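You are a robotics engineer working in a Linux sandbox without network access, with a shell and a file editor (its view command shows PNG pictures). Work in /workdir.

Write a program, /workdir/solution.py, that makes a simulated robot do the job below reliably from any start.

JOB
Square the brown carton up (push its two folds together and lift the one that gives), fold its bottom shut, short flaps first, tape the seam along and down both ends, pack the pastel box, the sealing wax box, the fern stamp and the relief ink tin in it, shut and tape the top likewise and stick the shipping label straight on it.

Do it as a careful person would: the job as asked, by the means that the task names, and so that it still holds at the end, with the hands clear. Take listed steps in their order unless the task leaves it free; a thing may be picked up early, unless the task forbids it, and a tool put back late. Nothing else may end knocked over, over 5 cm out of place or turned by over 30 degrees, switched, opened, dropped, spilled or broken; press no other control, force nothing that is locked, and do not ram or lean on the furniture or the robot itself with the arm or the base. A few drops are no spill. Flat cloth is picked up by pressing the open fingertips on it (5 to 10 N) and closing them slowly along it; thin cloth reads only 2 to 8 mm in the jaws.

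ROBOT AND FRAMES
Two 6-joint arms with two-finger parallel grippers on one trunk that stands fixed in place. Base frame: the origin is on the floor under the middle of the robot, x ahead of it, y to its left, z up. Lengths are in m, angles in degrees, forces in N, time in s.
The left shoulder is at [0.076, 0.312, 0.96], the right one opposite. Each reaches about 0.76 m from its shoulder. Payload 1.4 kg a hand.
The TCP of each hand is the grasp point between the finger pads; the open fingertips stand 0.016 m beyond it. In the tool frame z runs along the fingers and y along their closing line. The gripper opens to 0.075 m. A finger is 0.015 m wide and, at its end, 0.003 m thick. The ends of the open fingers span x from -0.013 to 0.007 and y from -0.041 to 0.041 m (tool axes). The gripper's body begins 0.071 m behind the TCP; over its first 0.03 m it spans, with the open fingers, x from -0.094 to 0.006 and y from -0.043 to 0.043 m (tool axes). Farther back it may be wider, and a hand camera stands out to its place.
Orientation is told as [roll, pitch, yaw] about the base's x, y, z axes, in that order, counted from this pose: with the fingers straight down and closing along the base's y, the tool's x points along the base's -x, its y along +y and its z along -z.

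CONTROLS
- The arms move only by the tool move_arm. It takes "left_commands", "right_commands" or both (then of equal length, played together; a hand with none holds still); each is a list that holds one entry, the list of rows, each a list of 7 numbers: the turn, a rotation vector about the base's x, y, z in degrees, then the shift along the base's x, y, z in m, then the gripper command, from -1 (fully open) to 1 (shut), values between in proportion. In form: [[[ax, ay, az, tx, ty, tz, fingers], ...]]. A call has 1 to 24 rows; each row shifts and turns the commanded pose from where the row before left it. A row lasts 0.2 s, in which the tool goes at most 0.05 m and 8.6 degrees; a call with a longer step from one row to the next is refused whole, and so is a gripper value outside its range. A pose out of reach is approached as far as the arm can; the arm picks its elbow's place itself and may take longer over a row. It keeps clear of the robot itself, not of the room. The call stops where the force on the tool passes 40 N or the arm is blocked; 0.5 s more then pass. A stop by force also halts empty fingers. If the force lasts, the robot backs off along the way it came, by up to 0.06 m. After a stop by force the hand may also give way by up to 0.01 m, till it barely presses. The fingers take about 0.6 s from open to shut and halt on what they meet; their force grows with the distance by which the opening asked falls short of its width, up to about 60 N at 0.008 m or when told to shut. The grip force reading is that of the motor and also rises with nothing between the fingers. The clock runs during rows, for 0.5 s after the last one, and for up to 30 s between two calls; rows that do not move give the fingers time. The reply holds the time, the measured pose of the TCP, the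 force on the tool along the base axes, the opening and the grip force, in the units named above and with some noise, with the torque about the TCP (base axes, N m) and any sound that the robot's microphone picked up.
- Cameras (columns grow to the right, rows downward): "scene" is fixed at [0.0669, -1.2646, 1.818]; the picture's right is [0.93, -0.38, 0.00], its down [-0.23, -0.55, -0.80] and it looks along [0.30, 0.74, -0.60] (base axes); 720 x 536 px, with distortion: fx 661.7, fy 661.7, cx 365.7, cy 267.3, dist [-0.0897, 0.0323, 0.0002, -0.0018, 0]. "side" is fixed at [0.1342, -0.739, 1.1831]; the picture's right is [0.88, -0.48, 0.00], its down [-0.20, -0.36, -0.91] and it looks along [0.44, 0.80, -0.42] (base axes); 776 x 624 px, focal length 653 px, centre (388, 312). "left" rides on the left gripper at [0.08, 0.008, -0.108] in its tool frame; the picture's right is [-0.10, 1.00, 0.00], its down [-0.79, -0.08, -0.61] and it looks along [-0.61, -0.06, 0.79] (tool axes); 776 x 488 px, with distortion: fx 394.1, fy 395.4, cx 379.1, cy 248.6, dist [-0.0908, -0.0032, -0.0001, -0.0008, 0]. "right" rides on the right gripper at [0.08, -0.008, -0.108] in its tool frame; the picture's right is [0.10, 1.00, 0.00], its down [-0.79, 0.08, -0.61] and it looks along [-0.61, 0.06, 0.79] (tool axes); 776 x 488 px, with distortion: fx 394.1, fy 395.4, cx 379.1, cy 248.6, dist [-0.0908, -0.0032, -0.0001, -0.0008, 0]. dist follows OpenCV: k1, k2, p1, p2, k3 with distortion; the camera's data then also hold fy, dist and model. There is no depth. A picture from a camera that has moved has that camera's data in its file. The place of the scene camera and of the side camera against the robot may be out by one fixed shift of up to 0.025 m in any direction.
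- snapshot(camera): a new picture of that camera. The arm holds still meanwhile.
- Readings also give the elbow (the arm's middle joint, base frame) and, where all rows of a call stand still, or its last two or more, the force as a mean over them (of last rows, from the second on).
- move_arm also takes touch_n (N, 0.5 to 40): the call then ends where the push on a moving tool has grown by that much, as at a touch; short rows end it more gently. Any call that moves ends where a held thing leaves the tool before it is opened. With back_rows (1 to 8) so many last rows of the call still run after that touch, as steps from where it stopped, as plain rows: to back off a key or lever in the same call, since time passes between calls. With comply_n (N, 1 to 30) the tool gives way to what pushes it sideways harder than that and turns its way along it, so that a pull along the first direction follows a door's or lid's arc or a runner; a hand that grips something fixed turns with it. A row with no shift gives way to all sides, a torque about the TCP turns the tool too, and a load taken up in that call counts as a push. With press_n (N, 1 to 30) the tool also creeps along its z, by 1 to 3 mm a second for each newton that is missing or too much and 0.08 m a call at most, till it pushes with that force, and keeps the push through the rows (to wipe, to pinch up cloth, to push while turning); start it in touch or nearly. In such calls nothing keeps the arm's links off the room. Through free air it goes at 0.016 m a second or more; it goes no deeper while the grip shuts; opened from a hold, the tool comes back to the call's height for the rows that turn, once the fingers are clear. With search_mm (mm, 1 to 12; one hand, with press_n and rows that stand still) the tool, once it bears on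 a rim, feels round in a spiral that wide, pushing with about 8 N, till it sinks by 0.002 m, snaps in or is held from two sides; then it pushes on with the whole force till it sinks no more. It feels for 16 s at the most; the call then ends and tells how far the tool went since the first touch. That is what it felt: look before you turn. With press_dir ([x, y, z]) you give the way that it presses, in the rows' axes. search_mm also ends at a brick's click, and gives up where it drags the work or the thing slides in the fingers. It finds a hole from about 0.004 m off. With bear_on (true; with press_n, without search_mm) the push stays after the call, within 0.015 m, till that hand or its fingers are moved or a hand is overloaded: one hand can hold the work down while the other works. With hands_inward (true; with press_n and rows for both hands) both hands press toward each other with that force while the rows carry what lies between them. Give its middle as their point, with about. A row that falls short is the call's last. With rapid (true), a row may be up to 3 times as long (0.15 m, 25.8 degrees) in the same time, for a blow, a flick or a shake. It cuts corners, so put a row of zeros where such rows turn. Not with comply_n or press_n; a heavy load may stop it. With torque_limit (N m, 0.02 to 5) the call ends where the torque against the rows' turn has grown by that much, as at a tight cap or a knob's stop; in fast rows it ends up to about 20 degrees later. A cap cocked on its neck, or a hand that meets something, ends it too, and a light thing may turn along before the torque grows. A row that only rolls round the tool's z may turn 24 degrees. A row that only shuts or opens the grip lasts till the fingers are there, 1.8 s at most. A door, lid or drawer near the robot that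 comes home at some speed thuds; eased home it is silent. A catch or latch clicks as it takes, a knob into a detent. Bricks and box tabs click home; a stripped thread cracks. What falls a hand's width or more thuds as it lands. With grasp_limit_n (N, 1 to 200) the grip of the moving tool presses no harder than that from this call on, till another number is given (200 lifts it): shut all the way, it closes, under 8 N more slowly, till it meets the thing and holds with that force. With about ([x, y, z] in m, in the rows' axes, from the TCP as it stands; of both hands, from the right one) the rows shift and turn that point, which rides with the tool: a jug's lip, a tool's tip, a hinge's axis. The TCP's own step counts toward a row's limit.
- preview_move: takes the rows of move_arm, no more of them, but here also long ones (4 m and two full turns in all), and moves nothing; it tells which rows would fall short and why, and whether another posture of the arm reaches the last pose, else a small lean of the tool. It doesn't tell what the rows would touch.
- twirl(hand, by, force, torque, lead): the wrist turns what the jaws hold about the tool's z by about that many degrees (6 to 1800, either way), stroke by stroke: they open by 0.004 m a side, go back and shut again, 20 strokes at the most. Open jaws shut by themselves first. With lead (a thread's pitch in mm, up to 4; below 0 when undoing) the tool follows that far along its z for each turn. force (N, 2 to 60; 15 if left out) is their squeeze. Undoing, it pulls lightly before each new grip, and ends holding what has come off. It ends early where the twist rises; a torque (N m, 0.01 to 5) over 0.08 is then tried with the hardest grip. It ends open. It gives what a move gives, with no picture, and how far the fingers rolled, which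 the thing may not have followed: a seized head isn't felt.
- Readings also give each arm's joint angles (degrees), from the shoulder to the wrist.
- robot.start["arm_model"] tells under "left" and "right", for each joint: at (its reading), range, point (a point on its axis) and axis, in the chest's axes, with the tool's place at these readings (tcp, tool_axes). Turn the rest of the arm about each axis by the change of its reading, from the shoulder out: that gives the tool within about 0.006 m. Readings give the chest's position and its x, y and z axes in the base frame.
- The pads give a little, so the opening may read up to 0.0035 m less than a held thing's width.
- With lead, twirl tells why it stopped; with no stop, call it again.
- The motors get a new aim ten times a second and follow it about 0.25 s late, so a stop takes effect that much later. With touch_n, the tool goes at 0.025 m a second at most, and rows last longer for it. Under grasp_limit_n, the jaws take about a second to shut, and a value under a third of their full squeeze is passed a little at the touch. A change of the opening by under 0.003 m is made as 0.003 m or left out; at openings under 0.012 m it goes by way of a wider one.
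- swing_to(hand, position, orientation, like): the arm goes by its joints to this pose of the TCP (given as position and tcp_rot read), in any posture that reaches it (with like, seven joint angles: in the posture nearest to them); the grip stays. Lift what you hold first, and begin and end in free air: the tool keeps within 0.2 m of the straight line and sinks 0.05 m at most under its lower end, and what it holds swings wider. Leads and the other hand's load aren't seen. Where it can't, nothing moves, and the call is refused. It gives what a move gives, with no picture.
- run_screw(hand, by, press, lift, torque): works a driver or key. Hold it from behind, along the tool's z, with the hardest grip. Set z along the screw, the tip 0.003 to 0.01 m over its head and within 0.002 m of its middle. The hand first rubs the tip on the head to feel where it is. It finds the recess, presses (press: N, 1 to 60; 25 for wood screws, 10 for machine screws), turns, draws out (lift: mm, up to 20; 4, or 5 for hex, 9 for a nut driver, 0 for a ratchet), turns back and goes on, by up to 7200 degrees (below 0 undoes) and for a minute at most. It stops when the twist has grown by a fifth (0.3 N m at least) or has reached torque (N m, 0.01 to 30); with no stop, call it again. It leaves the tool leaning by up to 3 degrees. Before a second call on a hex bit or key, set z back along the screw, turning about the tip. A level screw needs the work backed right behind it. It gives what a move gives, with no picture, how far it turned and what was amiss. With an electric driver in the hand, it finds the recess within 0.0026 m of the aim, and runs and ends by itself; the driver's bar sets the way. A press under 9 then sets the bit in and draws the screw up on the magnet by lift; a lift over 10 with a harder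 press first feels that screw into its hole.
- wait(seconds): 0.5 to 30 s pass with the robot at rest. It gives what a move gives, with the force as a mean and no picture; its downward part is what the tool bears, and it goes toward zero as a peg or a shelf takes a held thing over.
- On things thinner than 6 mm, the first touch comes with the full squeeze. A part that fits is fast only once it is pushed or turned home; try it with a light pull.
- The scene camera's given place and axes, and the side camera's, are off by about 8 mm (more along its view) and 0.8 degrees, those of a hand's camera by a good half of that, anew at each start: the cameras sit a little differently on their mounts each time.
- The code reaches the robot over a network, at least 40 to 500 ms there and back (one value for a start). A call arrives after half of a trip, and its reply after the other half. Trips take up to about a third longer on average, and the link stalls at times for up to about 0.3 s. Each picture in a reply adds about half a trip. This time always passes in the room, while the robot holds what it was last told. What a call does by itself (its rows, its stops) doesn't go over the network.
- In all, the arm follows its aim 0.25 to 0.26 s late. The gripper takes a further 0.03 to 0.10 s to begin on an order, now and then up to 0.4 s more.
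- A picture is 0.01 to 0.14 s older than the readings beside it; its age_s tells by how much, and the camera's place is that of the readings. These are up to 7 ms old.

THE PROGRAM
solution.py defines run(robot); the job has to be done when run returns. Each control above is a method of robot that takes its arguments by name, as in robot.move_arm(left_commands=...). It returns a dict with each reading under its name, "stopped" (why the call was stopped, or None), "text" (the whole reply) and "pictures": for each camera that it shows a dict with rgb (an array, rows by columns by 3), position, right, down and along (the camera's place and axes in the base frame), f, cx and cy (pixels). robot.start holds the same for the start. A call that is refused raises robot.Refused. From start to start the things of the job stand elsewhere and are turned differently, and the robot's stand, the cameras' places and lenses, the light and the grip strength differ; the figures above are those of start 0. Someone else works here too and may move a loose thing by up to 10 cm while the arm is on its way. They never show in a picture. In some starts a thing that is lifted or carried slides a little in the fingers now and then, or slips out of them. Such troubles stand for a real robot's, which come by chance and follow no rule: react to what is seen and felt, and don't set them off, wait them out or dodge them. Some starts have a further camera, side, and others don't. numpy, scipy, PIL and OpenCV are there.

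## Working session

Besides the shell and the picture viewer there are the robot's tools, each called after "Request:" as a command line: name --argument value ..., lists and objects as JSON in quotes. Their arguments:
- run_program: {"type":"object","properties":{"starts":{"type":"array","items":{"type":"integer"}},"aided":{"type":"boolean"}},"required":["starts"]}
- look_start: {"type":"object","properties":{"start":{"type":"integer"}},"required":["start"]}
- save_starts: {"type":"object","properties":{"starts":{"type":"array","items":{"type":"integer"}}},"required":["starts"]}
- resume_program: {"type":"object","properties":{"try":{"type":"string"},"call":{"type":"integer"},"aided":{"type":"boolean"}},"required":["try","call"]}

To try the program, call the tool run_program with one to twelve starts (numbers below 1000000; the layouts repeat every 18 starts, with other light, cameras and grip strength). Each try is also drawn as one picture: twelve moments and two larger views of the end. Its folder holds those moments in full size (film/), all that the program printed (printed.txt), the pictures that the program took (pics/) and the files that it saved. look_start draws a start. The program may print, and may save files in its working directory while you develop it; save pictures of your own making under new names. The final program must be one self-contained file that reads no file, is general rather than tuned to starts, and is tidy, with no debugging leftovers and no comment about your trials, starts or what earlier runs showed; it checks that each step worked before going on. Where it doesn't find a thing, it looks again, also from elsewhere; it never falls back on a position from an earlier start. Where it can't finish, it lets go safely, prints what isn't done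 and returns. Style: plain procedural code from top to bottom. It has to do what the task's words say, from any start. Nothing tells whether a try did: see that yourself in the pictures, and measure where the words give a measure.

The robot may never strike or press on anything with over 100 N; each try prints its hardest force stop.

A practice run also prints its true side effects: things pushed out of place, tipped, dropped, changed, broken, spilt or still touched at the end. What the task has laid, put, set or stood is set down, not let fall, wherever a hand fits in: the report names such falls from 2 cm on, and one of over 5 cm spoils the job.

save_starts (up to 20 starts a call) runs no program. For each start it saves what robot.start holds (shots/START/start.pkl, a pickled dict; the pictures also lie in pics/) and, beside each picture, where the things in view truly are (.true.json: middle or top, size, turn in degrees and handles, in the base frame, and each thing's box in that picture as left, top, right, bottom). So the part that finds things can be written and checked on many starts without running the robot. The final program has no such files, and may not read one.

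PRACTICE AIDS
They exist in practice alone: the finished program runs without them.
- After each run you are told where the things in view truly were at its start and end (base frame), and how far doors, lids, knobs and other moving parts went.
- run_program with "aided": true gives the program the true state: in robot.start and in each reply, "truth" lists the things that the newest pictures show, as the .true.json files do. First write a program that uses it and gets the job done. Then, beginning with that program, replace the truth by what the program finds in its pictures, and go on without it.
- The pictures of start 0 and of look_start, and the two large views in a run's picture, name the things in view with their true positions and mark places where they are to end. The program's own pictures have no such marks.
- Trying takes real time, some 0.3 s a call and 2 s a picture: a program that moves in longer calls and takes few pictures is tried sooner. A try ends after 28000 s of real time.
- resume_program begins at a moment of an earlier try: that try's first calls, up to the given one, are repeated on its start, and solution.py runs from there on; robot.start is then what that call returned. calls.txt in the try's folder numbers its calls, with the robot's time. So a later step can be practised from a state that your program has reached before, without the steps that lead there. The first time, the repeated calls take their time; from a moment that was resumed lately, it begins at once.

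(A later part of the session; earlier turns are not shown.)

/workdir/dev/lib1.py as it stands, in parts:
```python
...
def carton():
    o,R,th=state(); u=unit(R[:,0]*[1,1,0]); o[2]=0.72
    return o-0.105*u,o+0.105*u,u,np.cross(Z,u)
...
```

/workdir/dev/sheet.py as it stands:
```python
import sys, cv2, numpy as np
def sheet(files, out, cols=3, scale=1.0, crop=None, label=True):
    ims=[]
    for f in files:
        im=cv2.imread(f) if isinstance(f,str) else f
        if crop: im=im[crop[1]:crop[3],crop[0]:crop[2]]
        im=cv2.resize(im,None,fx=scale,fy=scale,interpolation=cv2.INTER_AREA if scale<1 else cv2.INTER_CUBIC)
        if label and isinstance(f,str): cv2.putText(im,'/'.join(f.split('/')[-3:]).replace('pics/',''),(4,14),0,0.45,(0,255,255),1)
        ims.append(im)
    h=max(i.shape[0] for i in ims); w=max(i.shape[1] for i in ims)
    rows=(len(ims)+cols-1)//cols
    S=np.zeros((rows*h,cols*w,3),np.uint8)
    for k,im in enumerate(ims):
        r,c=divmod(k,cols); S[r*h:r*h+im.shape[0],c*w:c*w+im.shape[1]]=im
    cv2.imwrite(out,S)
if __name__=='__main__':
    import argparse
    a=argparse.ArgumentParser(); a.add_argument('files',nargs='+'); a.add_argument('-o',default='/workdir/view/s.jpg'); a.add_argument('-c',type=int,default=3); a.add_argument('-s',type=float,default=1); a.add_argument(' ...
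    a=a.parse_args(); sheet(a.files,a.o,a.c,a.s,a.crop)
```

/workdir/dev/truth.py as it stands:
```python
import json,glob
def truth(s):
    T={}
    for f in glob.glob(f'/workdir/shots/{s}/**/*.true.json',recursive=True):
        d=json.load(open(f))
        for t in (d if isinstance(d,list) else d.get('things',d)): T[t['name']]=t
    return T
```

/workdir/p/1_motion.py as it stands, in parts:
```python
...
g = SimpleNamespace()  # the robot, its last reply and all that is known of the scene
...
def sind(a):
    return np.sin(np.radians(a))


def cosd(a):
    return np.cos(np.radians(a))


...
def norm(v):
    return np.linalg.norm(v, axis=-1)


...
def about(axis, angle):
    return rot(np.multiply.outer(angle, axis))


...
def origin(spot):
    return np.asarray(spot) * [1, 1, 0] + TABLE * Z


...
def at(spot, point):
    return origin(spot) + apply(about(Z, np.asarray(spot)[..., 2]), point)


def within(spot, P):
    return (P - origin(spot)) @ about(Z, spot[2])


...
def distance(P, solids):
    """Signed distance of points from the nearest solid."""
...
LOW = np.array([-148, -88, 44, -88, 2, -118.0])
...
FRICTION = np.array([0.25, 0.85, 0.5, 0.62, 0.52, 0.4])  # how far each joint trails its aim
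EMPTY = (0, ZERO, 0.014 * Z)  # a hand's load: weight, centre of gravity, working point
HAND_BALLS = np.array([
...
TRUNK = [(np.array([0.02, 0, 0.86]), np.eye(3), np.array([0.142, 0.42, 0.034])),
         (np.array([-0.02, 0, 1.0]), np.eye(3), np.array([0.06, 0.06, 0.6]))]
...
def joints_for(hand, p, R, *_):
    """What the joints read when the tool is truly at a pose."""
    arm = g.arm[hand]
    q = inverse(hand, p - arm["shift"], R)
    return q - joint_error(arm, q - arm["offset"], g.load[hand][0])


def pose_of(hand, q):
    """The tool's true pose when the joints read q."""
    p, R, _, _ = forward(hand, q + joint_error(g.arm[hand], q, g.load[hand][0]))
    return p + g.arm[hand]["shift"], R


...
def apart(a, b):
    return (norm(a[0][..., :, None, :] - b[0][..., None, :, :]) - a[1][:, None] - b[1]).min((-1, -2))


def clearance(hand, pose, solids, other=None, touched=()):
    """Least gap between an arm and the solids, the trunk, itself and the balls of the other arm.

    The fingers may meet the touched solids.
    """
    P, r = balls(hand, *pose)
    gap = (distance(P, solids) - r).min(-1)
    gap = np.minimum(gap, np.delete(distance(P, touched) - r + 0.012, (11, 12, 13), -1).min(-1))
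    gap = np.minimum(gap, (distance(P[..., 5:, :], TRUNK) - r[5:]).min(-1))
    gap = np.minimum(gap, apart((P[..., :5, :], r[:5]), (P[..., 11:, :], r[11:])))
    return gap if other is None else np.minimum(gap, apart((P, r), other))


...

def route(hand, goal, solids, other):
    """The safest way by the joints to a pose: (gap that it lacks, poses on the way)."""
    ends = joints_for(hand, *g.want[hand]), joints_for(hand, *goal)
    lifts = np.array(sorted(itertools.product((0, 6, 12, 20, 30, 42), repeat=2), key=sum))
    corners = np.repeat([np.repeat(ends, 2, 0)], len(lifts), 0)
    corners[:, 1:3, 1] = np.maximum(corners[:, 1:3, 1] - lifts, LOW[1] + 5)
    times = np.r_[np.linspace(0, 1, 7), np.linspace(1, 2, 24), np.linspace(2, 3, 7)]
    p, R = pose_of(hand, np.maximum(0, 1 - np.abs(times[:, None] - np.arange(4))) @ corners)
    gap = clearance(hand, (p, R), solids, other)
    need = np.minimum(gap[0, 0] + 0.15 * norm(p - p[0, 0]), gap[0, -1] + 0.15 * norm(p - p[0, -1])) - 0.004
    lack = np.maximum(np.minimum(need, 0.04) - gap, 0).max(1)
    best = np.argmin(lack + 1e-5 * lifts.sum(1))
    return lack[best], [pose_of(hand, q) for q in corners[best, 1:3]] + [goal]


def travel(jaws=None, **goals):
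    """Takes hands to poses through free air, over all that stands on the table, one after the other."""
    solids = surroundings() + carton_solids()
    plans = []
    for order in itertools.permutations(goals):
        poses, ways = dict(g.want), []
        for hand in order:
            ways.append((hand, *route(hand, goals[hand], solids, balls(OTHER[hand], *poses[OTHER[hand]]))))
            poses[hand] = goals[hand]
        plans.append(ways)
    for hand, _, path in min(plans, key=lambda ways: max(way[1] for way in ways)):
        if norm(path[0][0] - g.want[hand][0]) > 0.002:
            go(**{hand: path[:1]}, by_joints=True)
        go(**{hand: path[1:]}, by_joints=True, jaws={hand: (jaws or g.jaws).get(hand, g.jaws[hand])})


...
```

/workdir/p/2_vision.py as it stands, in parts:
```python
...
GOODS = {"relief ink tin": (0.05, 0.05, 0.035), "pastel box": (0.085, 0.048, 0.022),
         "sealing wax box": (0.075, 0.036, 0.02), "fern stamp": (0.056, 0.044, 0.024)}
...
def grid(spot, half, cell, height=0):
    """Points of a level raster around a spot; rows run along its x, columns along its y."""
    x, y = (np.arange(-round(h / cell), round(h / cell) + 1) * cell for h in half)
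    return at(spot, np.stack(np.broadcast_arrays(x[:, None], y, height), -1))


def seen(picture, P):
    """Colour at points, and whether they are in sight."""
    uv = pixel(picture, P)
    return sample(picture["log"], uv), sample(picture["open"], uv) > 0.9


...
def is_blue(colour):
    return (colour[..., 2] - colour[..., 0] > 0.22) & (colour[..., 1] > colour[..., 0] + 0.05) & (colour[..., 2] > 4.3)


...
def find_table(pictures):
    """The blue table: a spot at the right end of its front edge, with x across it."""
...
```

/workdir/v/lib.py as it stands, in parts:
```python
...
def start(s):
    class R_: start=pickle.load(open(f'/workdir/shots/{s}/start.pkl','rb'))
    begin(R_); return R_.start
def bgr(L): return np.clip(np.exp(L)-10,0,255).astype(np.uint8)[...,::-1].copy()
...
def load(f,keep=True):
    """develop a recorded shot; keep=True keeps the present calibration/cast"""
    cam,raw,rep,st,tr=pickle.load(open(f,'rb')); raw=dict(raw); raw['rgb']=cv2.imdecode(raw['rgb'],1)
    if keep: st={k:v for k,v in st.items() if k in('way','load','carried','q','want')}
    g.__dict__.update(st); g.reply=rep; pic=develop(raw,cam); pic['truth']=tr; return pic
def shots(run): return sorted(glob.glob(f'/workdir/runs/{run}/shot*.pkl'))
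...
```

Request:
run_program --starts '[2,8,12,17]' --aided true

```text
start 2: the program ran to its end; ended at 151 s after 70 calls; force stops 0; side effects: none; picture: runs/067_start2/film.png
truly, at the start (base frame, m): brown carton middle [0.47, -0.221, 0.722], turned -73.0 degrees; pastel box middle [0.46, 0.016, 0.731], turned -102.0 degrees; brown carton inside top [0.428, -0.234, 0.793], turned -73.0 degrees; sealing wax box middle [0.575, -0.017, 0.73], turned 123.0 degrees; fern stamp middle [0.59, 0.076, 0.732], turned 62.0 degrees; relief ink tin middle [0.707, -0.158, 0.737], turned 98.0 degrees; shipping label middle [0.672, 0.034, 0.795], turned -95.0 degrees; brown carton left bottom flap middle [0.381, -0.212, 0.728], turned to 0.0 degrees (shut 90.0, open 0.0); brown carton front bottom flap middle [0.388, -0.246, 0.722], turned to 0.0 degrees (shut 90.0, open 0.0); brown carton left wall middle [0.46, -0.187, 0.728], turned to 2.0 degrees (shut 90.0, open 0.0); brown carton back bottom flap middle [0.43, -0.38, 0.731], turned to 0.0 degrees (shut 90.0, open 0.0); brown carton right bottom flap middle [0.444, -0.412, 0.724], turned to -0.0 degrees (shut 90.0, open 0.0); brown carton back wall middle [0.512, -0.354, 0.731], turned to 178.0 degrees (shut 90.0, open 0.0); brown carton left top flap middle [0.539, -0.162, 0.728], turned to 0.0 degrees (shut 90.0, open 0.0); brown carton front top flap middle [0.553, -0.195, 0.722], turned to 0.0 degrees (shut 90.0, open 0.0); brown carton right wall middle [0.523, -0.388, 0.724], turned to 2.0 degrees (shut 90.0, open 0.0)
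truly, at the end (base frame, m): brown carton middle [0.498, -0.179, 0.722], turned -85.0 degrees; pastel box middle [0.46, 0.016, 0.731], turned -102.0 degrees; brown carton inside top [0.453, -0.183, 0.794], turned -85.0 degrees; sealing wax box middle [0.578, -0.015, 0.73], turned 128.0 degrees; fern stamp middle [0.59, 0.076, 0.732], turned 62.0 degrees; relief ink tin middle [0.707, -0.158, 0.737], turned 98.0 degrees; shipping label middle [0.672, 0.034, 0.795], turned -95.0 degrees; brown carton left bottom flap middle [0.413, -0.151, 0.728], turned to 0.4 degrees (shut 90.0, open 0.0); brown carton back wall middle [0.51, -0.319, 0.731], turned to 178.0 degrees (shut 90.0, open 0.0); brown carton back top flap middle [0.596, -0.312, 0.73], turned to 0.5 degrees (shut 90.0, open 0.0); brown carton right top flap middle [0.595, -0.347, 0.724], turned to -0.0 degrees (shut 90.0, open 0.0); brown carton right wall middle [0.513, -0.354, 0.724], turned to 2.0 degrees (shut 90.0, open 0.0); brown carton front bottom flap middle [0.412, -0.187, 0.722], turned to -0.0 degrees (shut 90.0, open 0.0); brown carton left wall middle [0.495, -0.144, 0.728], turned to 2.0 degrees (shut 90.0, open 0.0); brown carton right bottom flap middle [0.43, -0.361, 0.724], turned to -0.0 degrees (shut 90.0, open 0.0); brown carton back bottom flap middle [0.424, -0.326, 0.731], turned to 0.0 degrees (shut 90.0, open 0.0)
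truly, parts that move: brown carton left bottom flap turns from 90 (shut) to 0 (open) degrees: 0 at the start, 0 to 0.5 on the way, 0.4 at the end; brown carton front bottom flap turns from 90 (shut) to 0 (open) degrees: 0 at the start, 0 to 0 on the way, -0 at the end; brown carton left wall turns from 90 (shut) to 0 (open) degrees: 2 at the start, 2 to 2 on the way, 2 at the end; brown carton back bottom flap turns from 90 (shut) to 0 (open) degrees: 0 at the start, 0 to 0 on the way, 0 at the end; brown carton right bottom flap turns from 90 (shut) to 0 (open) degrees: -0 at the start, -0 to -0 on the way, -0 at the end; brown carton back wall turns from 90 (shut) to 0 (open) degrees: 178 at the start, 178 to 178 on the way, 178 at the end; brown carton left top flap turns from 90 (shut) to 0 (open) degrees: 0 at the start, 0 to 0 on the way, 0 at the end; brown carton front top flap turns from 90 (shut) to 0 (open) degrees: 0 at the start, 0 to 0 on the way, 0 at the end

start 8: the program crashed; ended at 68 s after 36 calls; force stops 0; side effects: none; picture: runs/067_start8/film.png
truly, at the start (base frame, m): brown carton middle [0.467, -0.087, 0.722], turned -63.0 degrees; pastel box middle [0.403, 0.261, 0.731], turned 157.0 degrees; brown carton inside top [0.427, -0.107, 0.793], turned -63.0 degrees; sealing wax box middle [0.498, 0.176, 0.73], turned -103.0 degrees; fern stamp middle [0.547, 0.285, 0.732], turned -41.0 degrees; relief ink tin middle [0.343, 0.122, 0.737], turned 9.0 degrees; shipping label middle [0.618, 0.148, 0.795], turned -92.0 degrees; brown carton left bottom flap middle [0.378, -0.093, 0.728], turned to 0.0 degrees (shut 90.0, open 0.0); brown carton front bottom flap middle [0.39, -0.126, 0.722], turned to 0.0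 degrees (shut 90.0, open 0.0); brown carton left wall middle [0.451, -0.056, 0.728], turned to 2.0 degrees (shut 90.0, open 0.0); brown carton back bottom flap middle [0.454, -0.251, 0.731], turned to 0.0 degrees (shut 90.0, open 0.0); brown carton left top flap middle [0.525, -0.018, 0.728], turned to 0.0 degrees (shut 90.0, open 0.0); brown carton back wall middle [0.531, -0.212, 0.731], turned to 178.0 degrees (shut 90.0, open 0.0); brown carton front top flap middle [0.544, -0.048, 0.722], turned to 0.0 degrees (shut 90.0, open 0.0); brown carton right bottom flap middle [0.473, -0.28, 0.724], turned to -0.0 degrees (shut 90.0, open 0.0); brown carton right wall middle [0.547, -0.243, 0.724], turned to 2.0 degrees (shut 90.0, open 0.0)
truly, at the end (base frame, m): brown carton middle [0.467, -0.087, 0.722], turned -63.0 degrees; pastel box middle [0.403, 0.261, 0.731], turned 157.0 degrees; brown carton inside top [0.427, -0.107, 0.793], turned -63.0 degrees; sealing wax box middle [0.498, 0.176, 0.73], turned -103.0 degrees; fern stamp middle [0.547, 0.285, 0.732], turned -41.0 degrees; relief ink tin middle [0.343, 0.122, 0.737], turned 9.0 degrees; shipping label middle [0.618, 0.148, 0.795], turned -92.0 degrees; brown carton front bottom flap middle [0.39, -0.126, 0.722], turned to 0.0 degrees (shut 90.0, open 0.0); brown carton left bottom flap middle [0.378, -0.093, 0.728], turned to 0.0 degrees (shut 90.0, open 0.0); brown carton back bottom flap middle [0.454, -0.251, 0.731], turned to 0.0 degrees (shut 90.0, open 0.0); brown carton right bottom flap middle [0.473, -0.28, 0.724], turned to -0.0 degrees (shut 90.0, open 0.0); brown carton left wall middle [0.451, -0.056, 0.728], turned to 2.0 degrees (shut 90.0, open 0.0); brown carton back wall middle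 [0.531, -0.212, 0.731], turned to 178.0 degrees (shut 90.0, open 0.0); brown carton right wall middle [0.547, -0.243, 0.724], turned to 2.0 degrees (shut 90.0, open 0.0); red tape gun middle [0.498, -0.427, 0.749], turned 12.0 degrees; brown carton left top flap middle [0.525, -0.018, 0.728], turned to 0.0 degrees (shut 90.0, open 0.0)
truly, parts that move: brown carton left bottom flap turns from 90 (shut) to 0 (open) degrees: 0 at the start, 0 to 0 on the way, 0 at the end; brown carton front bottom flap turns from 90 (shut) to 0 (open) degrees: 0 at the start, 0 to 0 on the way, 0 at the end; brown carton left wall turns from 90 (shut) to 0 (open) degrees: 2 at the start, 2 to 2 on the way, 2 at the end; brown carton back bottom flap turns from 90 (shut) to 0 (open) degrees: 0 at the start, 0 to 0 on the way, 0 at the end; brown carton left top flap turns from 90 (shut) to 0 (open) degrees: 0 at the start, 0 to 0 on the way, 0 at the end; brown carton back wall turns from 90 (shut) to 0 (open) degrees: 178 at the start, 178 to 178 on the way, 178 at the end; brown carton front top flap turns from 90 (shut) to 0 (open) degrees: 0 at the start, 0 to 0 on the way, 0 at the end; brown carton right bottom flap turns from 90 (shut) to 0 (open) degrees: -0 at the start, -0 to -0 on the way, -0 at the end
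Traceback (most recent call last):
  File "solution.py", line 924, in run
    pics+=look(h,carton_points(),7,0.33,0.56)
          ~~~~^^^^^^^^^^^^^^^^^^^^^^^^^^^^^^^
  File "solution.py", line 710, in look
    travel(**{hand: (p[i], R[i])})
    ~~~~~~^^^^^^^^^^^^^^^^^^^^^^^^
  File "solution.py", line 401, in travel
    go(**{hand: path[1:]}, by_joints=True, jaws={hand: (jaws or g.jaws).get(hand, g.jaws[hand])})
    ~~^^^^^^^^^^^^^^^^^^^^^^^^^^^^^^^^^^^^^^^^^^^^^^^^^^^^^^^^^^^^^^^^^^^^^^^^^^^^^^^^^^^^^^^^^^^
  File "solution.py", line 877, in go
    try: _go(left, right, **k)
         ~~~^^^^^^^^^^^^^^^^^^
  File "solution.py", line 347, in go
    send(commands, **options)
    ~~~~^^^^^^^^^^^^^^^^^^^^^
  File "solution.py", line 323, in send
    raise Trouble("an arm fell short of its way")
<run_path>.Trouble: an arm fell short of its way

start 12: the program ran to its end; ended at 163 s after 71 calls; force stops 0; side effects: none; picture: runs/067_start12/film.png
truly, at the start (base frame, m): brown carton middle [0.517, -0.155, 0.722], turned -92.0 degrees; pastel box middle [0.363, 0.127, 0.731], turned -79.0 degrees; brown carton inside top [0.473, -0.153, 0.793], turned -92.0 degrees; sealing wax box middle [0.326, -0.002, 0.73], turned -115.0 degrees; fern stamp middle [0.446, 0.085, 0.732], turned -144.0 degrees; relief ink tin middle [0.331, -0.098, 0.737], turned -53.0 degrees; shipping label middle [0.537, 0.045, 0.795], turned -81.0 degrees; brown carton front bottom flap middle [0.431, -0.151, 0.722], turned to 0.0 degrees (shut 90.0, open 0.0); brown carton left bottom flap middle [0.436, -0.117, 0.728], turned to 0.0 degrees (shut 90.0, open 0.0); brown carton back bottom flap middle [0.425, -0.291, 0.731], turned to 0.0 degrees (shut 90.0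, open 0.0); brown carton right bottom flap middle [0.427, -0.326, 0.724], turned to -0.0 degrees (shut 90.0, open 0.0); brown carton left wall middle [0.519, -0.12, 0.728], turned to 2.0 degrees (shut 90.0, open 0.0); brown carton back wall middle [0.511, -0.295, 0.731], turned to 178.0 degrees (shut 90.0, open 0.0); brown carton right wall middle [0.51, -0.33, 0.724], turned to 2.0 degrees (shut 90.0, open 0.0); brown carton left top flap middle [0.601, -0.123, 0.728], turned to 0.0 degrees (shut 90.0, open 0.0); brown carton front top flap middle [0.603, -0.159, 0.722], turned to 0.0 degrees (shut 90.0, open 0.0)
truly, at the end (base frame, m): brown carton middle [0.535, -0.127, 0.722], turned -103.0 degrees; pastel box middle [0.363, 0.127, 0.731], turned -79.0 degrees; brown carton inside top [0.491, -0.116, 0.794], turned -103.0 degrees; sealing wax box middle [0.326, -0.002, 0.73], turned -115.0 degrees; fern stamp middle [0.446, 0.085, 0.732], turned -144.0 degrees; relief ink tin middle [0.331, -0.098, 0.737], turned -53.0 degrees; shipping label middle [0.537, 0.045, 0.795], turned -81.0 degrees; brown carton left bottom flap middle [0.463, -0.073, 0.728], turned to 0.4 degrees (shut 90.0, open 0.0); brown carton back wall middle [0.502, -0.263, 0.731], turned to 178.0 degrees (shut 90.0, open 0.0); brown carton back top flap middle [0.586, -0.283, 0.73], turned to 0.4 degrees (shut 90.0, open 0.0); brown carton right top flap middle [0.574, -0.316, 0.724], turned to 0.0 degrees (shut 90.0, open 0.0); brown carton right wall middle [0.494, -0.297, 0.724], turned to 2.0 degrees (shut 90.0, open 0.0); brown carton front bottom flap middle [0.451, -0.107, 0.722], turned to -0.0 degrees (shut 90.0, open 0.0); brown carton left wall middle [0.543, -0.093, 0.728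], turned to 2.0 degrees (shut 90.0, open 0.0); label feeder middle [0.575, 0.051, 0.757], turned -81.0 degrees; brown carton right bottom flap middle [0.414, -0.278, 0.724], turned to -0.0 degrees (shut 90.0, open 0.0)
truly, parts that move: brown carton front bottom flap turns from 90 (shut) to 0 (open) degrees: 0 at the start, -0.1 to 0 on the way, -0 at the end; brown carton left bottom flap turns from 90 (shut) to 0 (open) degrees: 0 at the start, 0 to 0.5 on the way, 0.4 at the end; brown carton back bottom flap turns from 90 (shut) to 0 (open) degrees: 0 at the start, 0 to 0 on the way, 0 at the end; brown carton right bottom flap turns from 90 (shut) to 0 (open) degrees: -0 at the start, -0 to -0 on the way, -0 at the end; brown carton left wall turns from 90 (shut) to 0 (open) degrees: 2 at the start, 2 to 2 on the way, 2 at the end; brown carton back wall turns from 90 (shut) to 0 (open) degrees: 178 at the start, 178 to 178 on the way, 178 at the end; brown carton right wall turns from 90 (shut) to 0 (open) degrees: 2 at the start, 2 to 2 on the way, 2 at the end; brown carton left top flap turns from 90 (shut) to 0 (open) degrees: 0 at the start, 0 to 0 on the way, 0 at the end

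start 17: the program crashed; ended at 151 s after 63 calls; force stops 0; side effects: order carton back is still touched; order carton left bottom is still touched; picture: runs/067_start17/film.png
truly, at the start (base frame, m): brown carton middle [0.363, -0.081, 0.722], turned -136.0 degrees; pastel box middle [0.423, 0.172, 0.731], turned 30.0 degrees; brown carton inside top [0.332, -0.049, 0.793], turned -136.0 degrees; sealing wax box middle [0.547, 0.087, 0.73], turned 74.0 degrees; fern stamp middle [0.56, -0.103, 0.732], turned -99.0 degrees; relief ink tin middle [0.464, 0.035, 0.737], turned -41.0 degrees; shipping label middle [0.615, 0.007, 0.795], turned -125.0 degrees; brown carton back wall middle [0.263, -0.178, 0.731], turned to 178.0 degrees (shut 90.0, open 0.0); brown carton left wall middle [0.388, -0.056, 0.728], turned to 2.0 degrees (shut 90.0, open 0.0); brown carton back bottom flap middle [0.203, -0.117, 0.731], turned to 0.0 degrees (shut 90.0, open 0.0); brown carton back top flap middle [0.323, -0.24, 0.731], turned to 0.0 degrees (shut 90.0, open 0.0); brown carton front bottom flap middle [0.303, -0.019, 0.722], turned to 0.0 degrees (shut 90.0, open 0.0); brown carton front top flap middle [0.423, -0.143, 0.722], turned to 0.0 degrees (shut 90.0, open 0.0); brown carton left bottom flap middle [0.331, 0.003, 0.728], turned to 0.0 degrees (shut 90.0, open 0.0); brown carton left top flap middle [0.446, -0.116, 0.728], turned to 0.0 degrees (shut 90.0, open 0.0); brown carton right bottom flap middle [0.18, -0.144, 0.724], turned to -0.0 degrees (shut 90.0, open 0.0)
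truly, at the end (base frame, m): brown carton middle [0.369, -0.039, 0.722], turned -135.0 degrees; pastel box middle [0.423, 0.172, 0.731], turned 30.0 degrees; brown carton inside top [0.337, -0.008, 0.794], turned -135.0 degrees; sealing wax box middle [0.547, 0.087, 0.73], turned 74.0 degrees; fern stamp middle [0.56, -0.103, 0.732], turned -99.0 degrees; relief ink tin middle [0.469, 0.043, 0.737], turned -47.0 degrees; shipping label middle [0.615, 0.007, 0.795], turned -125.0 degrees; brown carton left bottom flap middle [0.335, 0.044, 0.728], turned to 0.5 degrees (shut 90.0, open 0.0); brown carton front bottom flap middle [0.307, 0.022, 0.722], turned to -0.1 degrees (shut 90.0, open 0.0); brown carton back wall middle [0.27, -0.138, 0.73], turned to 178.0 degrees (shut 90.0, open 0.0); brown carton back top flap middle [0.331, -0.199, 0.73], turned to 0.4 degrees (shut 90.0, open 0.0); brown carton left wall middle [0.393, -0.014, 0.728], turned to 2.0 degrees (shut 90.0, open 0.0); brown carton right bottom flap middle [0.187, -0.105, 0.724], turned to 0.0 degrees (shut 90.0, open 0.0); brown carton back bottom flap middle [0.209, -0.078, 0.731], turned to 0.0 degrees (shut 90.0, open 0.0); red tape gun middle [0.157, -0.333, 0.749], turned -30.0 degrees; brown carton left top flap middle [0.452, -0.072, 0.728], turned to 0.0 degrees (shut 90.0, open 0.0)
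truly, parts that move: brown carton back wall turns from 90 (shut) to 0 (open) degrees: 178 at the start, 178 to 178 on the way, 178 at the end; brown carton left wall turns from 90 (shut) to 0 (open) degrees: 2 at the start, 2 to 2 on the way, 2 at the end; brown carton back bottom flap turns from 90 (shut) to 0 (open) degrees: 0 at the start, 0 to 0 on the way, 0 at the end; brown carton back top flap turns from 90 (shut) to 0 (open) degrees: 0 at the start, 0 to 0.4 on the way, 0.4 at the end; brown carton front bottom flap turns from 90 (shut) to 0 (open) degrees: 0 at the start, -0.1 to 0 on the way, -0.1 at the end; brown carton front top flap turns from 90 (shut) to 0 (open) degrees: 0 at the start, 0 to 0 on the way, 0 at the end; brown carton left bottom flap turns from 90 (shut) to 0 (open) degrees: 0 at the start, 0 to 0.6 on the way, 0.5 at the end; brown carton left top flap turns from 90 (shut) to 0 (open) degrees: 0 at the start, 0 to 0 on the way, 0 at the end
Traceback (most recent call last):
  File "solution.py", line 927, in run
    s=g.carton['spot']; drag(s+[0,0.05,0],6); drag(s+[0,0.05,-15],6)
                                              ~~~~^^^^^^^^^^^^^^^^^^
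  File "solution.py", line 918, in drag
    go(**{h:(*pose[h](s)[:2],-F*Z+0.4*F*unit(pose[h](goal)[0]-pose[h](spot)[0])) for h in SIDE},step=0.008,rows=3)
    ~~^^^^^^^^^^^^^^^^^^^^^^^^^^^^^^^^^^^^^^^^^^^^^^^^^^^^^^^^^^^^^^^^^^^^^^^^^^^^^^^^^^^^^^^^^^^^^^^^^^^^^^^^^^^^
  File "solution.py", line 877, in go
    try: _go(left, right, **k)
         ~~~^^^^^^^^^^^^^^^^^^
  File "solution.py", line 347, in go
    send(commands, **options)
    ~~~~^^^^^^^^^^^^^^^^^^^^^
  File "solution.py", line 323, in send
    raise Trouble("an arm fell short of its way")
<run_path>.Trouble: an arm fell short of its way
```

```bash
cd /workdir; dev/lg 067_start8 | tail -4; dev/lg 067_start17 real | tail -22 | grep -v "^t1[34].*zz" | cut -c1-170 | tail -12; dev/lg 067_start2 real | tail -22| cut -c1-150; for s in 2 12 17; do grep -E "^\[ ?[0-9]+ +[0-9]+|lack|real" runs/067_start$s/log.txt; done
```

```text
   lack right 72
   TEXT ["right hand out of reach, approached as far as the arm can: row 16 (row 16: the arm would meet the robot's body; short by 0.005 m and 6.0 degrees)"]
   SWING right
t67.6 R 229,-236,958 e0,0,0/0 F-1,0,2 m17 
t140.6 L 340,62,834 e-3,-1,-1/1 F-1,1,3 m54 w30.1 R 276,-198,837 e1,-1,2/1 F0,0,-1 m16 w29.5  | c319,-89,726 psi-45 th2 
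goal [  0.313  -0.079 -46.172] true [ 0.319 -0.089  0.726]
left 11.924047175509429 10.0 25.0
right 3.2178385188994016 -10.0 15.0
t143.0 L 342,63,834 e-1,1,-1/0 F0,0,2 m54 w30.1 
t144.6 R 277,-200,836 e1,0,1/0 F0,0,0 m36 w29.5 
t146.0 L 343,64,758 e0,1,-2/1 F0,0,-1 m49 w30.1 R 275,-200,759 e-1,0,-1/0 F0,0,0 m29 w29.5 
t147.0 L 342,61,759 e-1,-1,-1/0 F-1,0,2 m49 w30.1 
t148.9 L 335,65,746 e-8,3,0/2 F2,-1,-10 m48 w30.1 R 270,-201,748 e-6,-2,3/1 F2,0,-14 m28 w29.3  | c319,-89,727 psi-45 th2 
   TEXT ["right hand out of reach, approached as far as the arm can: row 1 (row 1: the arm would meet the robot's body; short by 0.007 m and 1.0 degrees)"]
   SWING right
t150.9 L 337,66,742 e-15,6,-3/3 F3,-1,-4 m50 w30.1 R 270,-201,751 e0,0,2/0 F1,0,-4 m27 w29.4  | c319,-89,726 psi-45 th2 
t128.5 L 375,-169,744 e-1,-3,0/1 F0,3,-6 m22 w30.0 R 578,-350,745 e-2,-2,0/1 F1,3,-8 m22 w30.0  | c496,-270,726 psi18 th2 
t129.8 L 375,-157,744 e-1,-3,0/1 F0,3,-5 m25 w30.0 R 579,-337,745 e-1,-2,0/0 F1,3,-8 m22 w30.0  | c497,-258,726 psi18 th2 
t131.0 L 376,-144,745 e-1,-3,0/1 F0,3,-6 m28 w30.2 R 579,-324,745 e-1,-2,0/0 F1,3,-8 m22 w30.0  | c498,-245,726 psi19 th2 
t132.4 L 377,-146,747 e1,-4,2/1 F-1,2,1 m28 w30.0 R 581,-326,746 e1,-3,1/1 F0,0,0 m22 w30.0 
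t133.7 L 375,-140,833 e-2,2,-1/0 F-1,2,3 m25 w30.0 R 580,-325,831 e0,-2,-4/0 F-1,0,2 m18 w30.0 
goal [ 0.491 -0.236 17.345] true [ 0.498 -0.245  0.726]
left 11.965843817911253 -70.0 25.0
right 11.996981311017406 -20.0 25.0
t136.0 L 377,-142,834 e-1,2,-1/0 F0,0,1 m10 w30.0 
t137.3 R 580,-323,831 e0,0,-4/0 F-1,0,2 m19 w30.0 
t138.5 L 377,-145,760 e-1,-1,0/0 F1,-1,-2 m14 w30.0 R 579,-320,757 e-1,3,-3/0 F0,0,0 m22 w30.0 
t139.4 R 579,-322,757 e0,1,-3/0 F-1,0,2 m22 w30.0 
t140.2 R 581,-324,761 e1,-2,1/1 F-1,0,3 m22 w30.0 
t141.1 R 578,-324,760 e-2,-1,0/1 F0,0,1 m22 w30.0 
t142.8 L 370,-138,743 e-8,6,-2/2 F1,-1,-8 m15 w30.0 R 572,-324,744 e-8,-1,-1/2 F1,0,-7 m23 w30.0 
t144.2 L 378,-132,744 e-6,5,-1/2 F3,1,-7 m15 w30.2 R 570,-330,745 e-4,-2,0/1 F-1,-2,-7 m24 w30.0  | c499,-247,726 psi16 th2 
t145.5 L 387,-127,744 e-4,3,-1/2 F3,1,-7 m16 w30.2 R 566,-336,745 e-2,-2,0/1 F-1,-1,-6 m26 w30.0  | c501,-248,726 psi13 th2 
t146.8 L 396,-119,744 e-2,4,-1/1 F2,2,-5 m16 w30.2 R 562,-340,745 e0,-2,0/1 F-1,-2,-7 m28 w30.0  | c502,-248,726 psi9 th2 
t148.1 L 405,-113,743 e-1,5,-2/1 F1,2,-5 m15 w30.2 R 556,-345,746 e1,-2,1/0 F-1,-2,-7 m29 w30.0  | c504,-249,726 psi5 th2 
t149.4 L 405,-115,745 e-1,3,0/1 F0,-1,-1 m15 w30.0 R 557,-344,747 e3,-1,2/0 F0,0,0 m29 w30.0 
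t150.6 L 406,-114,831 e0,4,-4/1 F-1,1,4 m11 w30.0 R 557,-343,833 e3,0,-3/0 F0,0,0 m25 w30.0 
goal [ 0.491 -0.236  2.345] true [ 0.504 -0.249  0.726]
   lack left 9
[143 142 143 117 124 145 128 149 143  93  93 110 108 155 134 143] [141 115 140 116 123 144 123 141 137  92  81 110 108 153 120 141]
real 169.1767222881317
   lack right 6
[143 143 124 128 108 144 131 126 113 153 133 136 136 124 144 143] [140 142 109 128  95 136 131 122 113 150 133 111 135 121 144 141]
real 174.54460906982422
   lack left 23
   lack left 26
   lack right 40
[147  96  84 146 113 134 116 100  95  95 106  99 108 111  75 147] [143  96  84 146 113 127 116 100  85  93  89  96 105 108  58 143]
real 174.38562393188477
```

```bash
cd /workdir; python3 - <<'E'
s=open('p/1_motion.py').read()
a=s.index('def route'); b=s.index('def travel')
s=s[:a]+'''def route(hand, goal, solids, other):
    """The safest way by the joints to a pose: (gap that it lacks, poses on the way)."""
    ends = joints_for(hand, *g.want[hand]), joints_for(hand, *goal)
    times = np.r_[np.linspace(0, 1, 7), np.linspace(1, 2, 24), np.linspace(2, 3, 7)]
    for count in (1, 4, len(LIFTS)):
        lifts = np.array(list(itertools.product(LIFTS[:count], repeat=2)))
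        corners = np.repeat([np.repeat(ends, 2, 0)], len(lifts), 0)
        corners[:, 1:3, 1:4] = np.maximum(corners[:, 1:3, 1:4] - lifts, LOW[1:4] + 3)
        p, R = pose_of(hand, np.maximum(0, 1 - np.abs(times[:, None] - np.arange(4))) @ corners)
        gap = clearance(hand, (p, R), solids, other)
        need = np.minimum(gap[0, 0] + 0.15 * norm(p - p[0, 0]), gap[0, -1] + 0.15 * norm(p - p[0, -1])) - 0.004
        lack = np.maximum(np.minimum(need, 0.035) - gap, 0).max(1)
        best = np.argmin(lack + 1e-5 * lifts.sum((1, 2)))
        if lack[best] < 0.001:
            break
    return lack[best], [pose_of(hand, q) for q in corners[best, 1:3]] + [goal]


'''+s[b:]
s=s.replace('''EMPTY = (0''','''LIFTS = [(0, 0, 0), (7, 0, 0), (14, 0, 0), (24, 0, 0), (0, 12, 0), (0, 0, 25), (14, 14, 0), (14, 0, 30), (0, 25, 25),
         (38, 0, 0), (25, 25, 15)]  # turns of shoulder, elbow and wrist that raise the hand
EMPTY = (0''')
s=s.replace('''    gap = np.minimum(gap, (distance(P[..., 5:, :], TRUNK) - r[5:]).min(-1))
    gap = np.minimum(gap, apart((P[..., :5, :], r[:5]), (P[..., 11:, :], r[11:])))
''','''    gap = np.minimum(gap, (distance(P[..., 5:, :], TRUNK) - r[5:]).min(-1) - 0.015)
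    gap = np.minimum(gap, apart((P[..., :5, :], r[:5]), (P[..., 11:, :], r[11:])) - 0.015)
''')
open('p/1_motion.py','w').write(s)
E
cat >> v/lib.py <<'E'
def run_data(run):
    start(0); g.arm,g.scene_error,g.carton,g.cast,g.table=pickle.load(open(f'/workdir/runs/{run}/cal.pkl','rb')); pics=[load(f) for f in shots(run)]
    tr={}
    for p in pics[::-1]: tr.update(p['truth'])
    return pics,tr
E
cat > v/t4.py <<'E'
exec(open('/workdir/v/lib.py').read())
rows=[]
for run in sys.argv[1:]:
    pics,tr=run_data(run); print(run,list(k for k in tr if 'carton' not in k)); row=[]
    for z in (0,0.024,0.075):
        P=grid(np.r_[at(g.table,(0.25,0.03,0))[:2],g.table[2]],(0.3,0.5),0.002,z); S=[seen(p,P) for p in pics]
        M=np.nanmedian([np.where(v[...,None],c,np.nan) for c,v in S],0); row.append(bgr(np.nan_to_num(M))[::-1,::-1])
    rows.append(np.hstack(row))
cv2.imwrite('/workdir/view/mos.jpg',np.vstack(rows))
print({k:v for k,v in tr.items() if k in('label feeder','red tape gun') or 'leaflet' in k})
E
python3 v/t4.py 067_start2 067_start12 067_start17 2>&1 | grep -v -i -E "warn|nanmedian"
```

```text
067_start2 ['pastel box', 'sealing wax box', 'fern stamp', 'relief ink tin', 'shipping label', 'label feeder']
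067_start12 ['pastel box', 'sealing wax box', 'fern stamp', 'relief ink tin', 'shipping label', 'red tape gun', 'label feeder', 'cream twine cone']
067_start17 ['pastel box', 'sealing wax box', 'fern stamp', 'relief ink tin', 'shipping label', 'red tape gun', 'leaflet', 'green twine cone']
{'red tape gun': {'name': 'red tape gun', 'centre': [0.157, -0.333, 0.749], 'size': [0.307, 0.125, 0.058], 'yaw': -30.0, 'tilt': 0, 'foot_top_z': [0.72, 0.778], 'handles': [[0.067, -0.301, 0.749]]}, 'leaflet': {'name': 'leaflet', 'centre': [0.531, -0.358, 0.853], 'size': [0.42, 0.193, 0.265], 'yaw': -135.0, 'tilt': 0, 'foot_top_z': [0.72, 0.985]}}
```

View /workdir/view/mos.jpg

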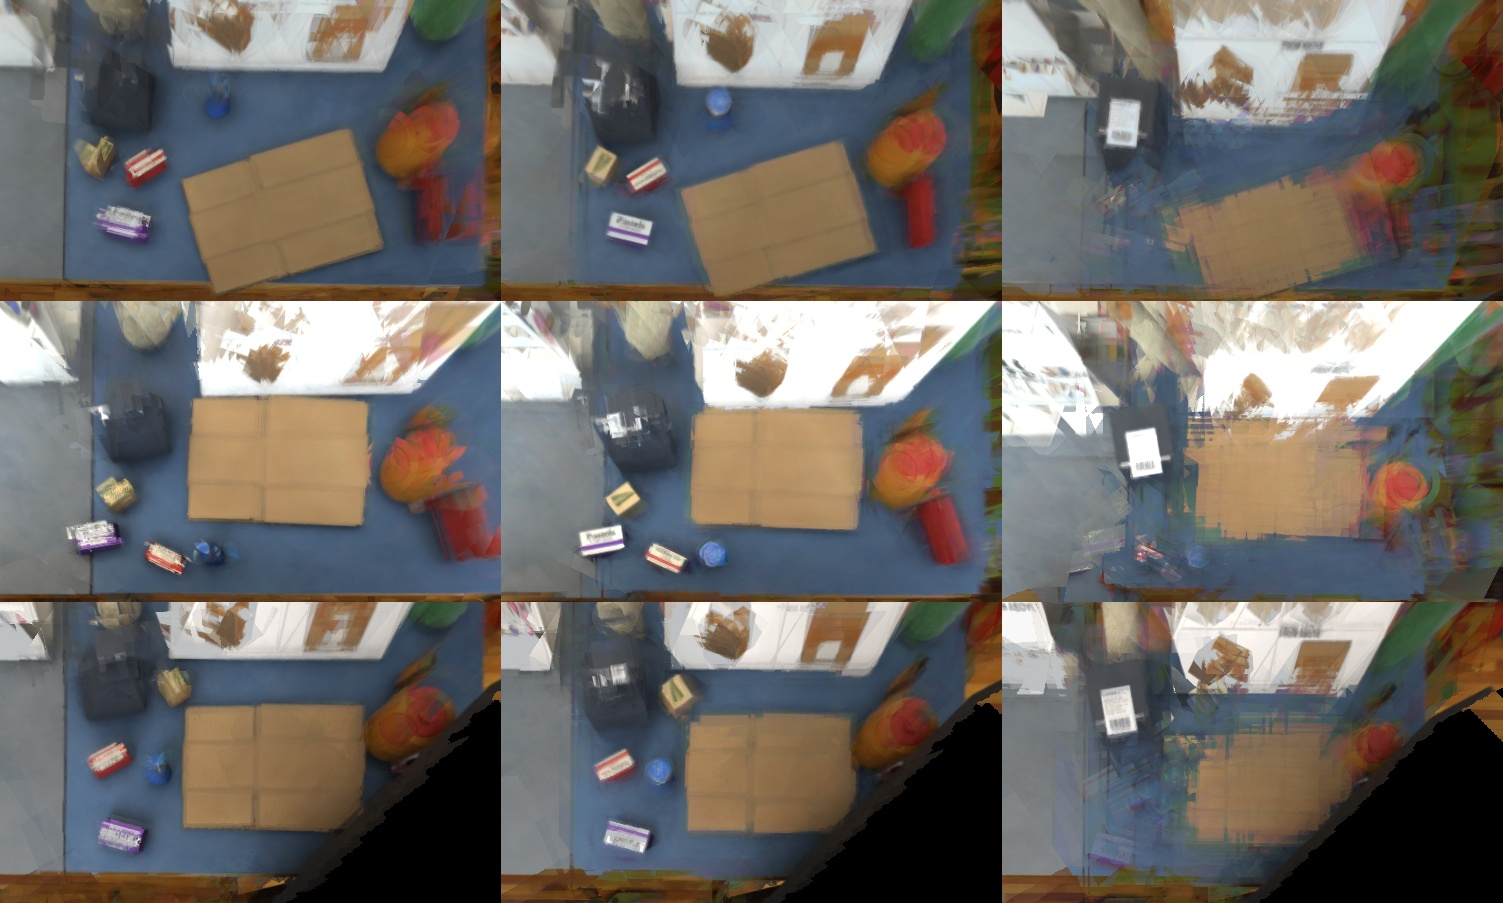

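```bash
cd /workdir; for s in 18 26 27; do python3 - $s <<'E'
exec(open('/workdir/v/lib.py').read())
run='066_start'+sys.argv[1]; start(0); F=shots(run); pics=[load(f) for f in F[:1]]; g.table=find_table(pics); a=pickle.load(open(f'/tmp/cal_{run}.pkl','rb'))
g.table=np.r_[at(g.table,within(g.table,origin(a[2]['spot']))*Y)[:2],g.table[2]]; pickle.dump((*a,g.table),open(f'/workdir/runs/{run}/cal.pkl','wb'))
E
done; cat > v/t5.py <<'E'
exec(open('/workdir/v/lib.py').read())
import warnings; warnings.simplefilter('ignore')
rows=[]
def mos(pics,P): return np.nanmedian([np.where(v[...,None],c,np.nan) for c,v in (seen(p,P) for p in pics)],0)
for run in ('067_start2','067_start12','067_start17','066_start18','066_start27'):
    pics,tr=run_data(run); row=[]; t=pics[0]['truth']['brown carton']; off=g.carton['spot'][:2]-(np.array(t['centre'])+0.07*about(Z,t['yaw'])[:,0])[:2]; out=[]
    for n in list(GOODS)+['shipping label']:
        t=tr[n]; sp=np.r_[t['centre'][:2]+off,t['yaw']+90*(t['size'][1]>t['size'][0])]; h=t['foot_top_z'][1]-0.72-0.001*(n[1]=='h')
        M=mos(pics,grid(sp,(0.06,0.06),0.0006,h)); row.append(bgr(np.nan_to_num(M))); c=M[75:125,72:128].reshape(-1,3).astype(np.float32)
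        _,lab,cen=cv2.kmeans(c,2,None,(3,20,0.01),3,0); out+= [cen[np.argsort(-cen.sum(1))].round(2).tolist()]
    if 'red tape gun' in tr:
        t=tr['red tape gun']; o=np.array(t['handles'][0])-0.06*about(Z,t['yaw'])[:,0]; sp=np.r_[at(np.r_[o[:2]+off,t['yaw']],(0.15,0,0))[:2],t['yaw']]
        for h in (0.04,0.056): M=mos(pics,grid(sp,(0.1,0.18),0.001,h) if 0 else np.swapaxes(grid(sp,(0.18,0.1),0.001,h),0,1)[::-1]); row.append(bgr(np.nan_to_num(M)))
        print('handle',M[100,95],'hub',M[75,240],'roll',M[75,266])
    else: row+=[np.zeros((201,361,3),np.uint8)]*2
    rows.append(np.hstack(row)); print(run,off.round(3),str(np.round(out,2).tolist()))
    P=grid(g.table,(0.5,0.1),0.002)[250:]; M=mos([p for p in pics if p['hand']],P); prof=is_blue(M).mean(1); print('  blue from',np.flatnonzero(prof>0.3)[[0,-1]]*0.002,'grey',np.nanmedian(mos(pics,grid(np.r_[at(g.table,(0.15,0.56,0))[:2],0],(0.03,0.02),0.005)),(0,1)))
    res=[]
    for tilt in range(10,45,4):
      for d in np.arange(0.38,0.46,0.004):
        a,b=np.meshgrid(np.arange(0.02,0.2,0.005),np.arange(-0.1,0.1,0.005)); P=at(g.table,np.stack([d+a*sind(tilt),b,a*cosd(tilt)],-1)); S=np.array([np.where(v,c[...,0]-c[...,2],np.nan) for c,v in (seen(p,P) for p in pics if p['hand'])])
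        res.append((np.nanmean(np.nanstd(S,0)),tilt,d))
    print('  board',np.round(min(res),3))
cv2.imwrite('/workdir/view/mos.jpg',np.vstack(rows))
E
python3 v/t5.py
```

```text
067_start2 [0.001 0.002] [[[4.72, 4.96, 5.28], [4.56, 4.82, 5.18]], [[5.18, 5.18, 5.2], [4.93, 4.64, 5.08]], [[5.28, 5.19, 5.1], [5.15, 4.79, 4.7]], [[5.28, 5.18, 4.93], [5.02, 4.97, 4.63]], [[5.4, 5.44, 5.45], [5.39, 5.41, 5.41]]]
  blue from [0.238 0.406] grey [4.838 4.887 4.918]
  board [ 0.043 30.     0.412]
handle [4.603 4.479 4.469] hub [5.345 4.434 4.379] roll [5.338 4.986 4.442]
067_start12 [ 0.003 -0.   ] [[[4.86, 5.08, 5.38], [4.51, 4.83, 5.29]], [[5.4, 5.36, 5.35], [5.06, 4.82, 5.2]], [[5.43, 5.36, 5.23], [5.38, 4.68, 4.56]], [[5.51, 5.39, 5.09], [5.17, 5.13, 4.8]], [[5.75, 5.76, 5.75], [5.7, 5.69, 5.66]]]
  blue from [0.    0.104] grey [5.018 5.056 5.07 ]
  board [ 0.077 22.     0.38 ]
handle [nan nan nan] hub [4.869 3.999 3.864] roll [4.922 4.505 4.041]
067_start17 [0.    0.001] [[[4.74, 4.99, 5.31], [4.32, 4.75, 5.24]], [[5.24, 5.23, 5.26], [5.01, 4.78, 5.16]], [[5.35, 5.25, 5.17], [5.31, 4.71, 4.64]], [[5.31, 5.19, 4.89], [5.0, 4.95, 4.59]], [[5.5, 5.48, 5.45], [5.44, 5.42, 5.39]]]
  blue from [0.01  0.434] grey [4.931 4.958 4.972]
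  board [ 0.04  30.     0.432]Traceback (most recent call last):
  File "/workdir/v/t5.py", line 6, in <module>
    pics,tr=run_data(run); row=[]; t=pics[0]['truth']['brown carton']; off=g.carton['spot'][:2]-(np.array(t['centre'])+0.07*about(Z,t['yaw'])[:,0])[:2]; out=[]
                                     ~~~~~~~~~~~~~~~~^^^^^^^^^^^^^^^^
KeyError: 'brown carton'
```

View /workdir/view/mos.jpg

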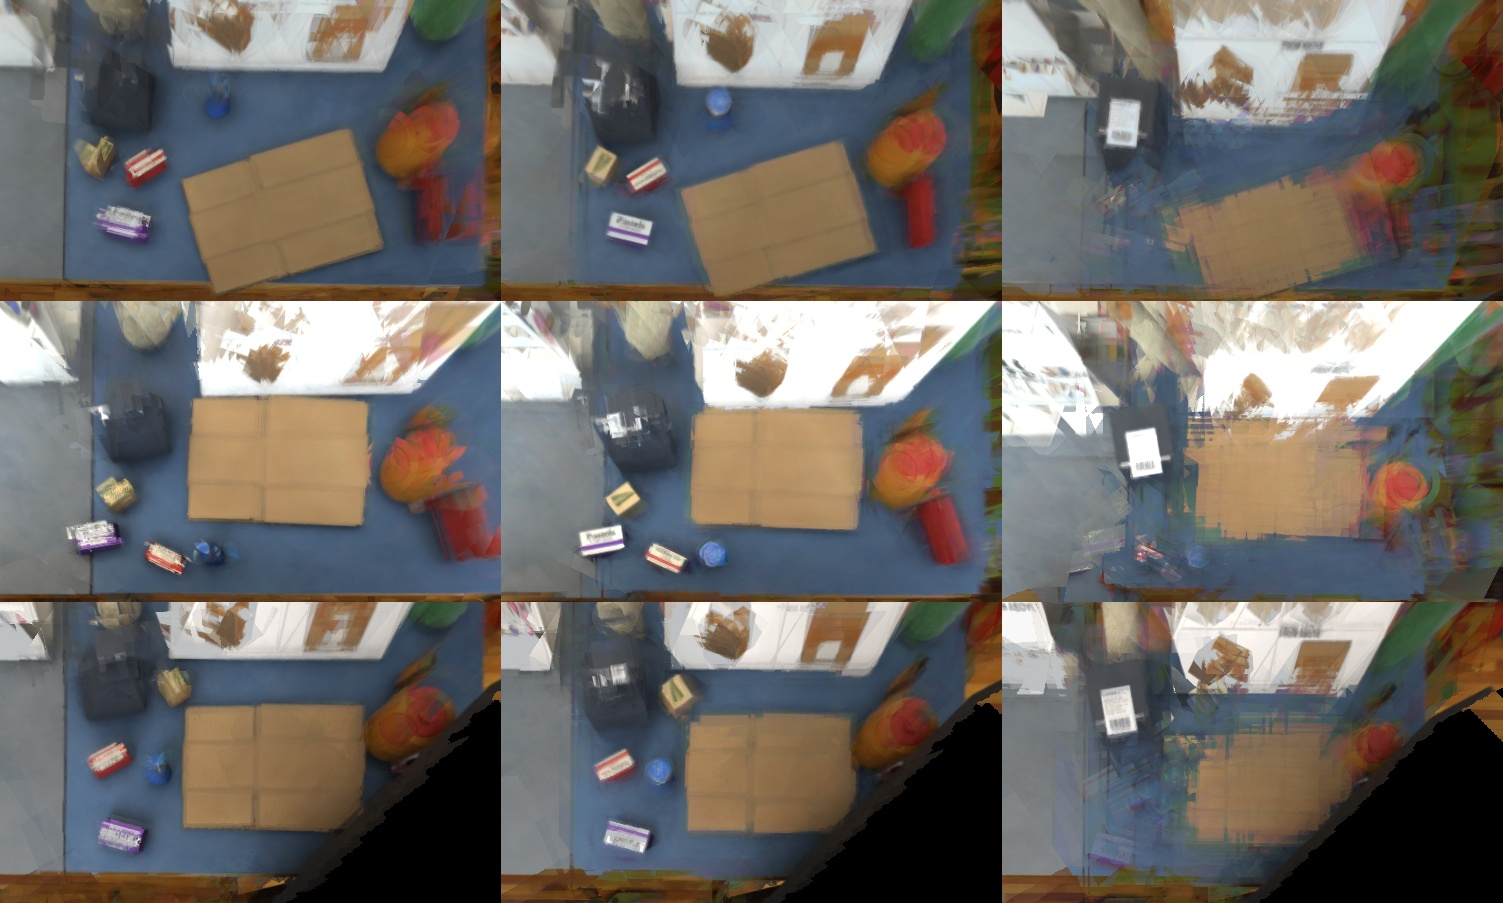

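```bash
cd /workdir; sed -i "s/t=pics\[0\]\['truth'\]\['brown carton'\]/t=tr['brown carton']/; s/for tilt in range(10,45,4)/for tilt in (30,)/; s/0.38,0.46,0.004/0.34,0.46,0.004/" v/t5.py; python3 v/t5.py | tail -12
```

```text
handle [nan nan nan] hub [4.869 3.999 3.864] roll [4.922 4.505 4.041]
067_start17 [0.    0.001] [[[4.74, 4.99, 5.31], [4.32, 4.75, 5.24]], [[5.24, 5.23, 5.26], [5.01, 4.78, 5.16]], [[5.35, 5.25, 5.17], [5.31, 4.71, 4.64]], [[5.31, 5.19, 4.89], [5.0, 4.95, 4.59]], [[5.5, 5.48, 5.45], [5.44, 5.42, 5.39]]]
  blue from [0.01  0.434] grey [4.931 4.958 4.972]
  board [ 0.04  30.     0.432]
handle [4.672 4.286 4.167] hub [5.21  4.289 4.184] roll [5.173 4.827 4.235]
066_start18 [0.    0.002] [[[4.78, 4.98, 5.28], [4.39, 4.74, 5.2]], [[5.29, 5.23, 5.24], [5.0, 4.75, 5.13]], [[5.27, 5.15, 5.02], [5.24, 4.58, 4.45]], [[5.38, 5.27, 4.97], [5.08, 5.01, 4.67]], [[5.46, 5.43, 5.38], [5.41, 5.39, 5.34]]]
  blue from [0.    0.408] grey [4.843 4.889 4.917]
  board [ 0.023 30.     0.408]
handle [4.245 4.181 4.241] hub [5.162 4.139 3.985] roll [5.132 4.728 4.122]
066_start27 [-0.004  0.002] [[[4.72, 4.9, 5.19], [4.31, 4.67, 5.11]], [[4.88, 4.76, 4.7], [4.58, 4.35, 4.54]], [[5.16, 5.0, 4.84], [4.98, 4.42, 4.28]], [[5.35, 5.18, 4.85], [4.97, 4.9, 4.51]], [[5.58, 5.55, 5.51], [5.51, 5.47, 5.43]]]
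  blue from [0.17  0.374] grey [4.839 4.869 4.887]
  board [ 0.05  30.     0.456]
```

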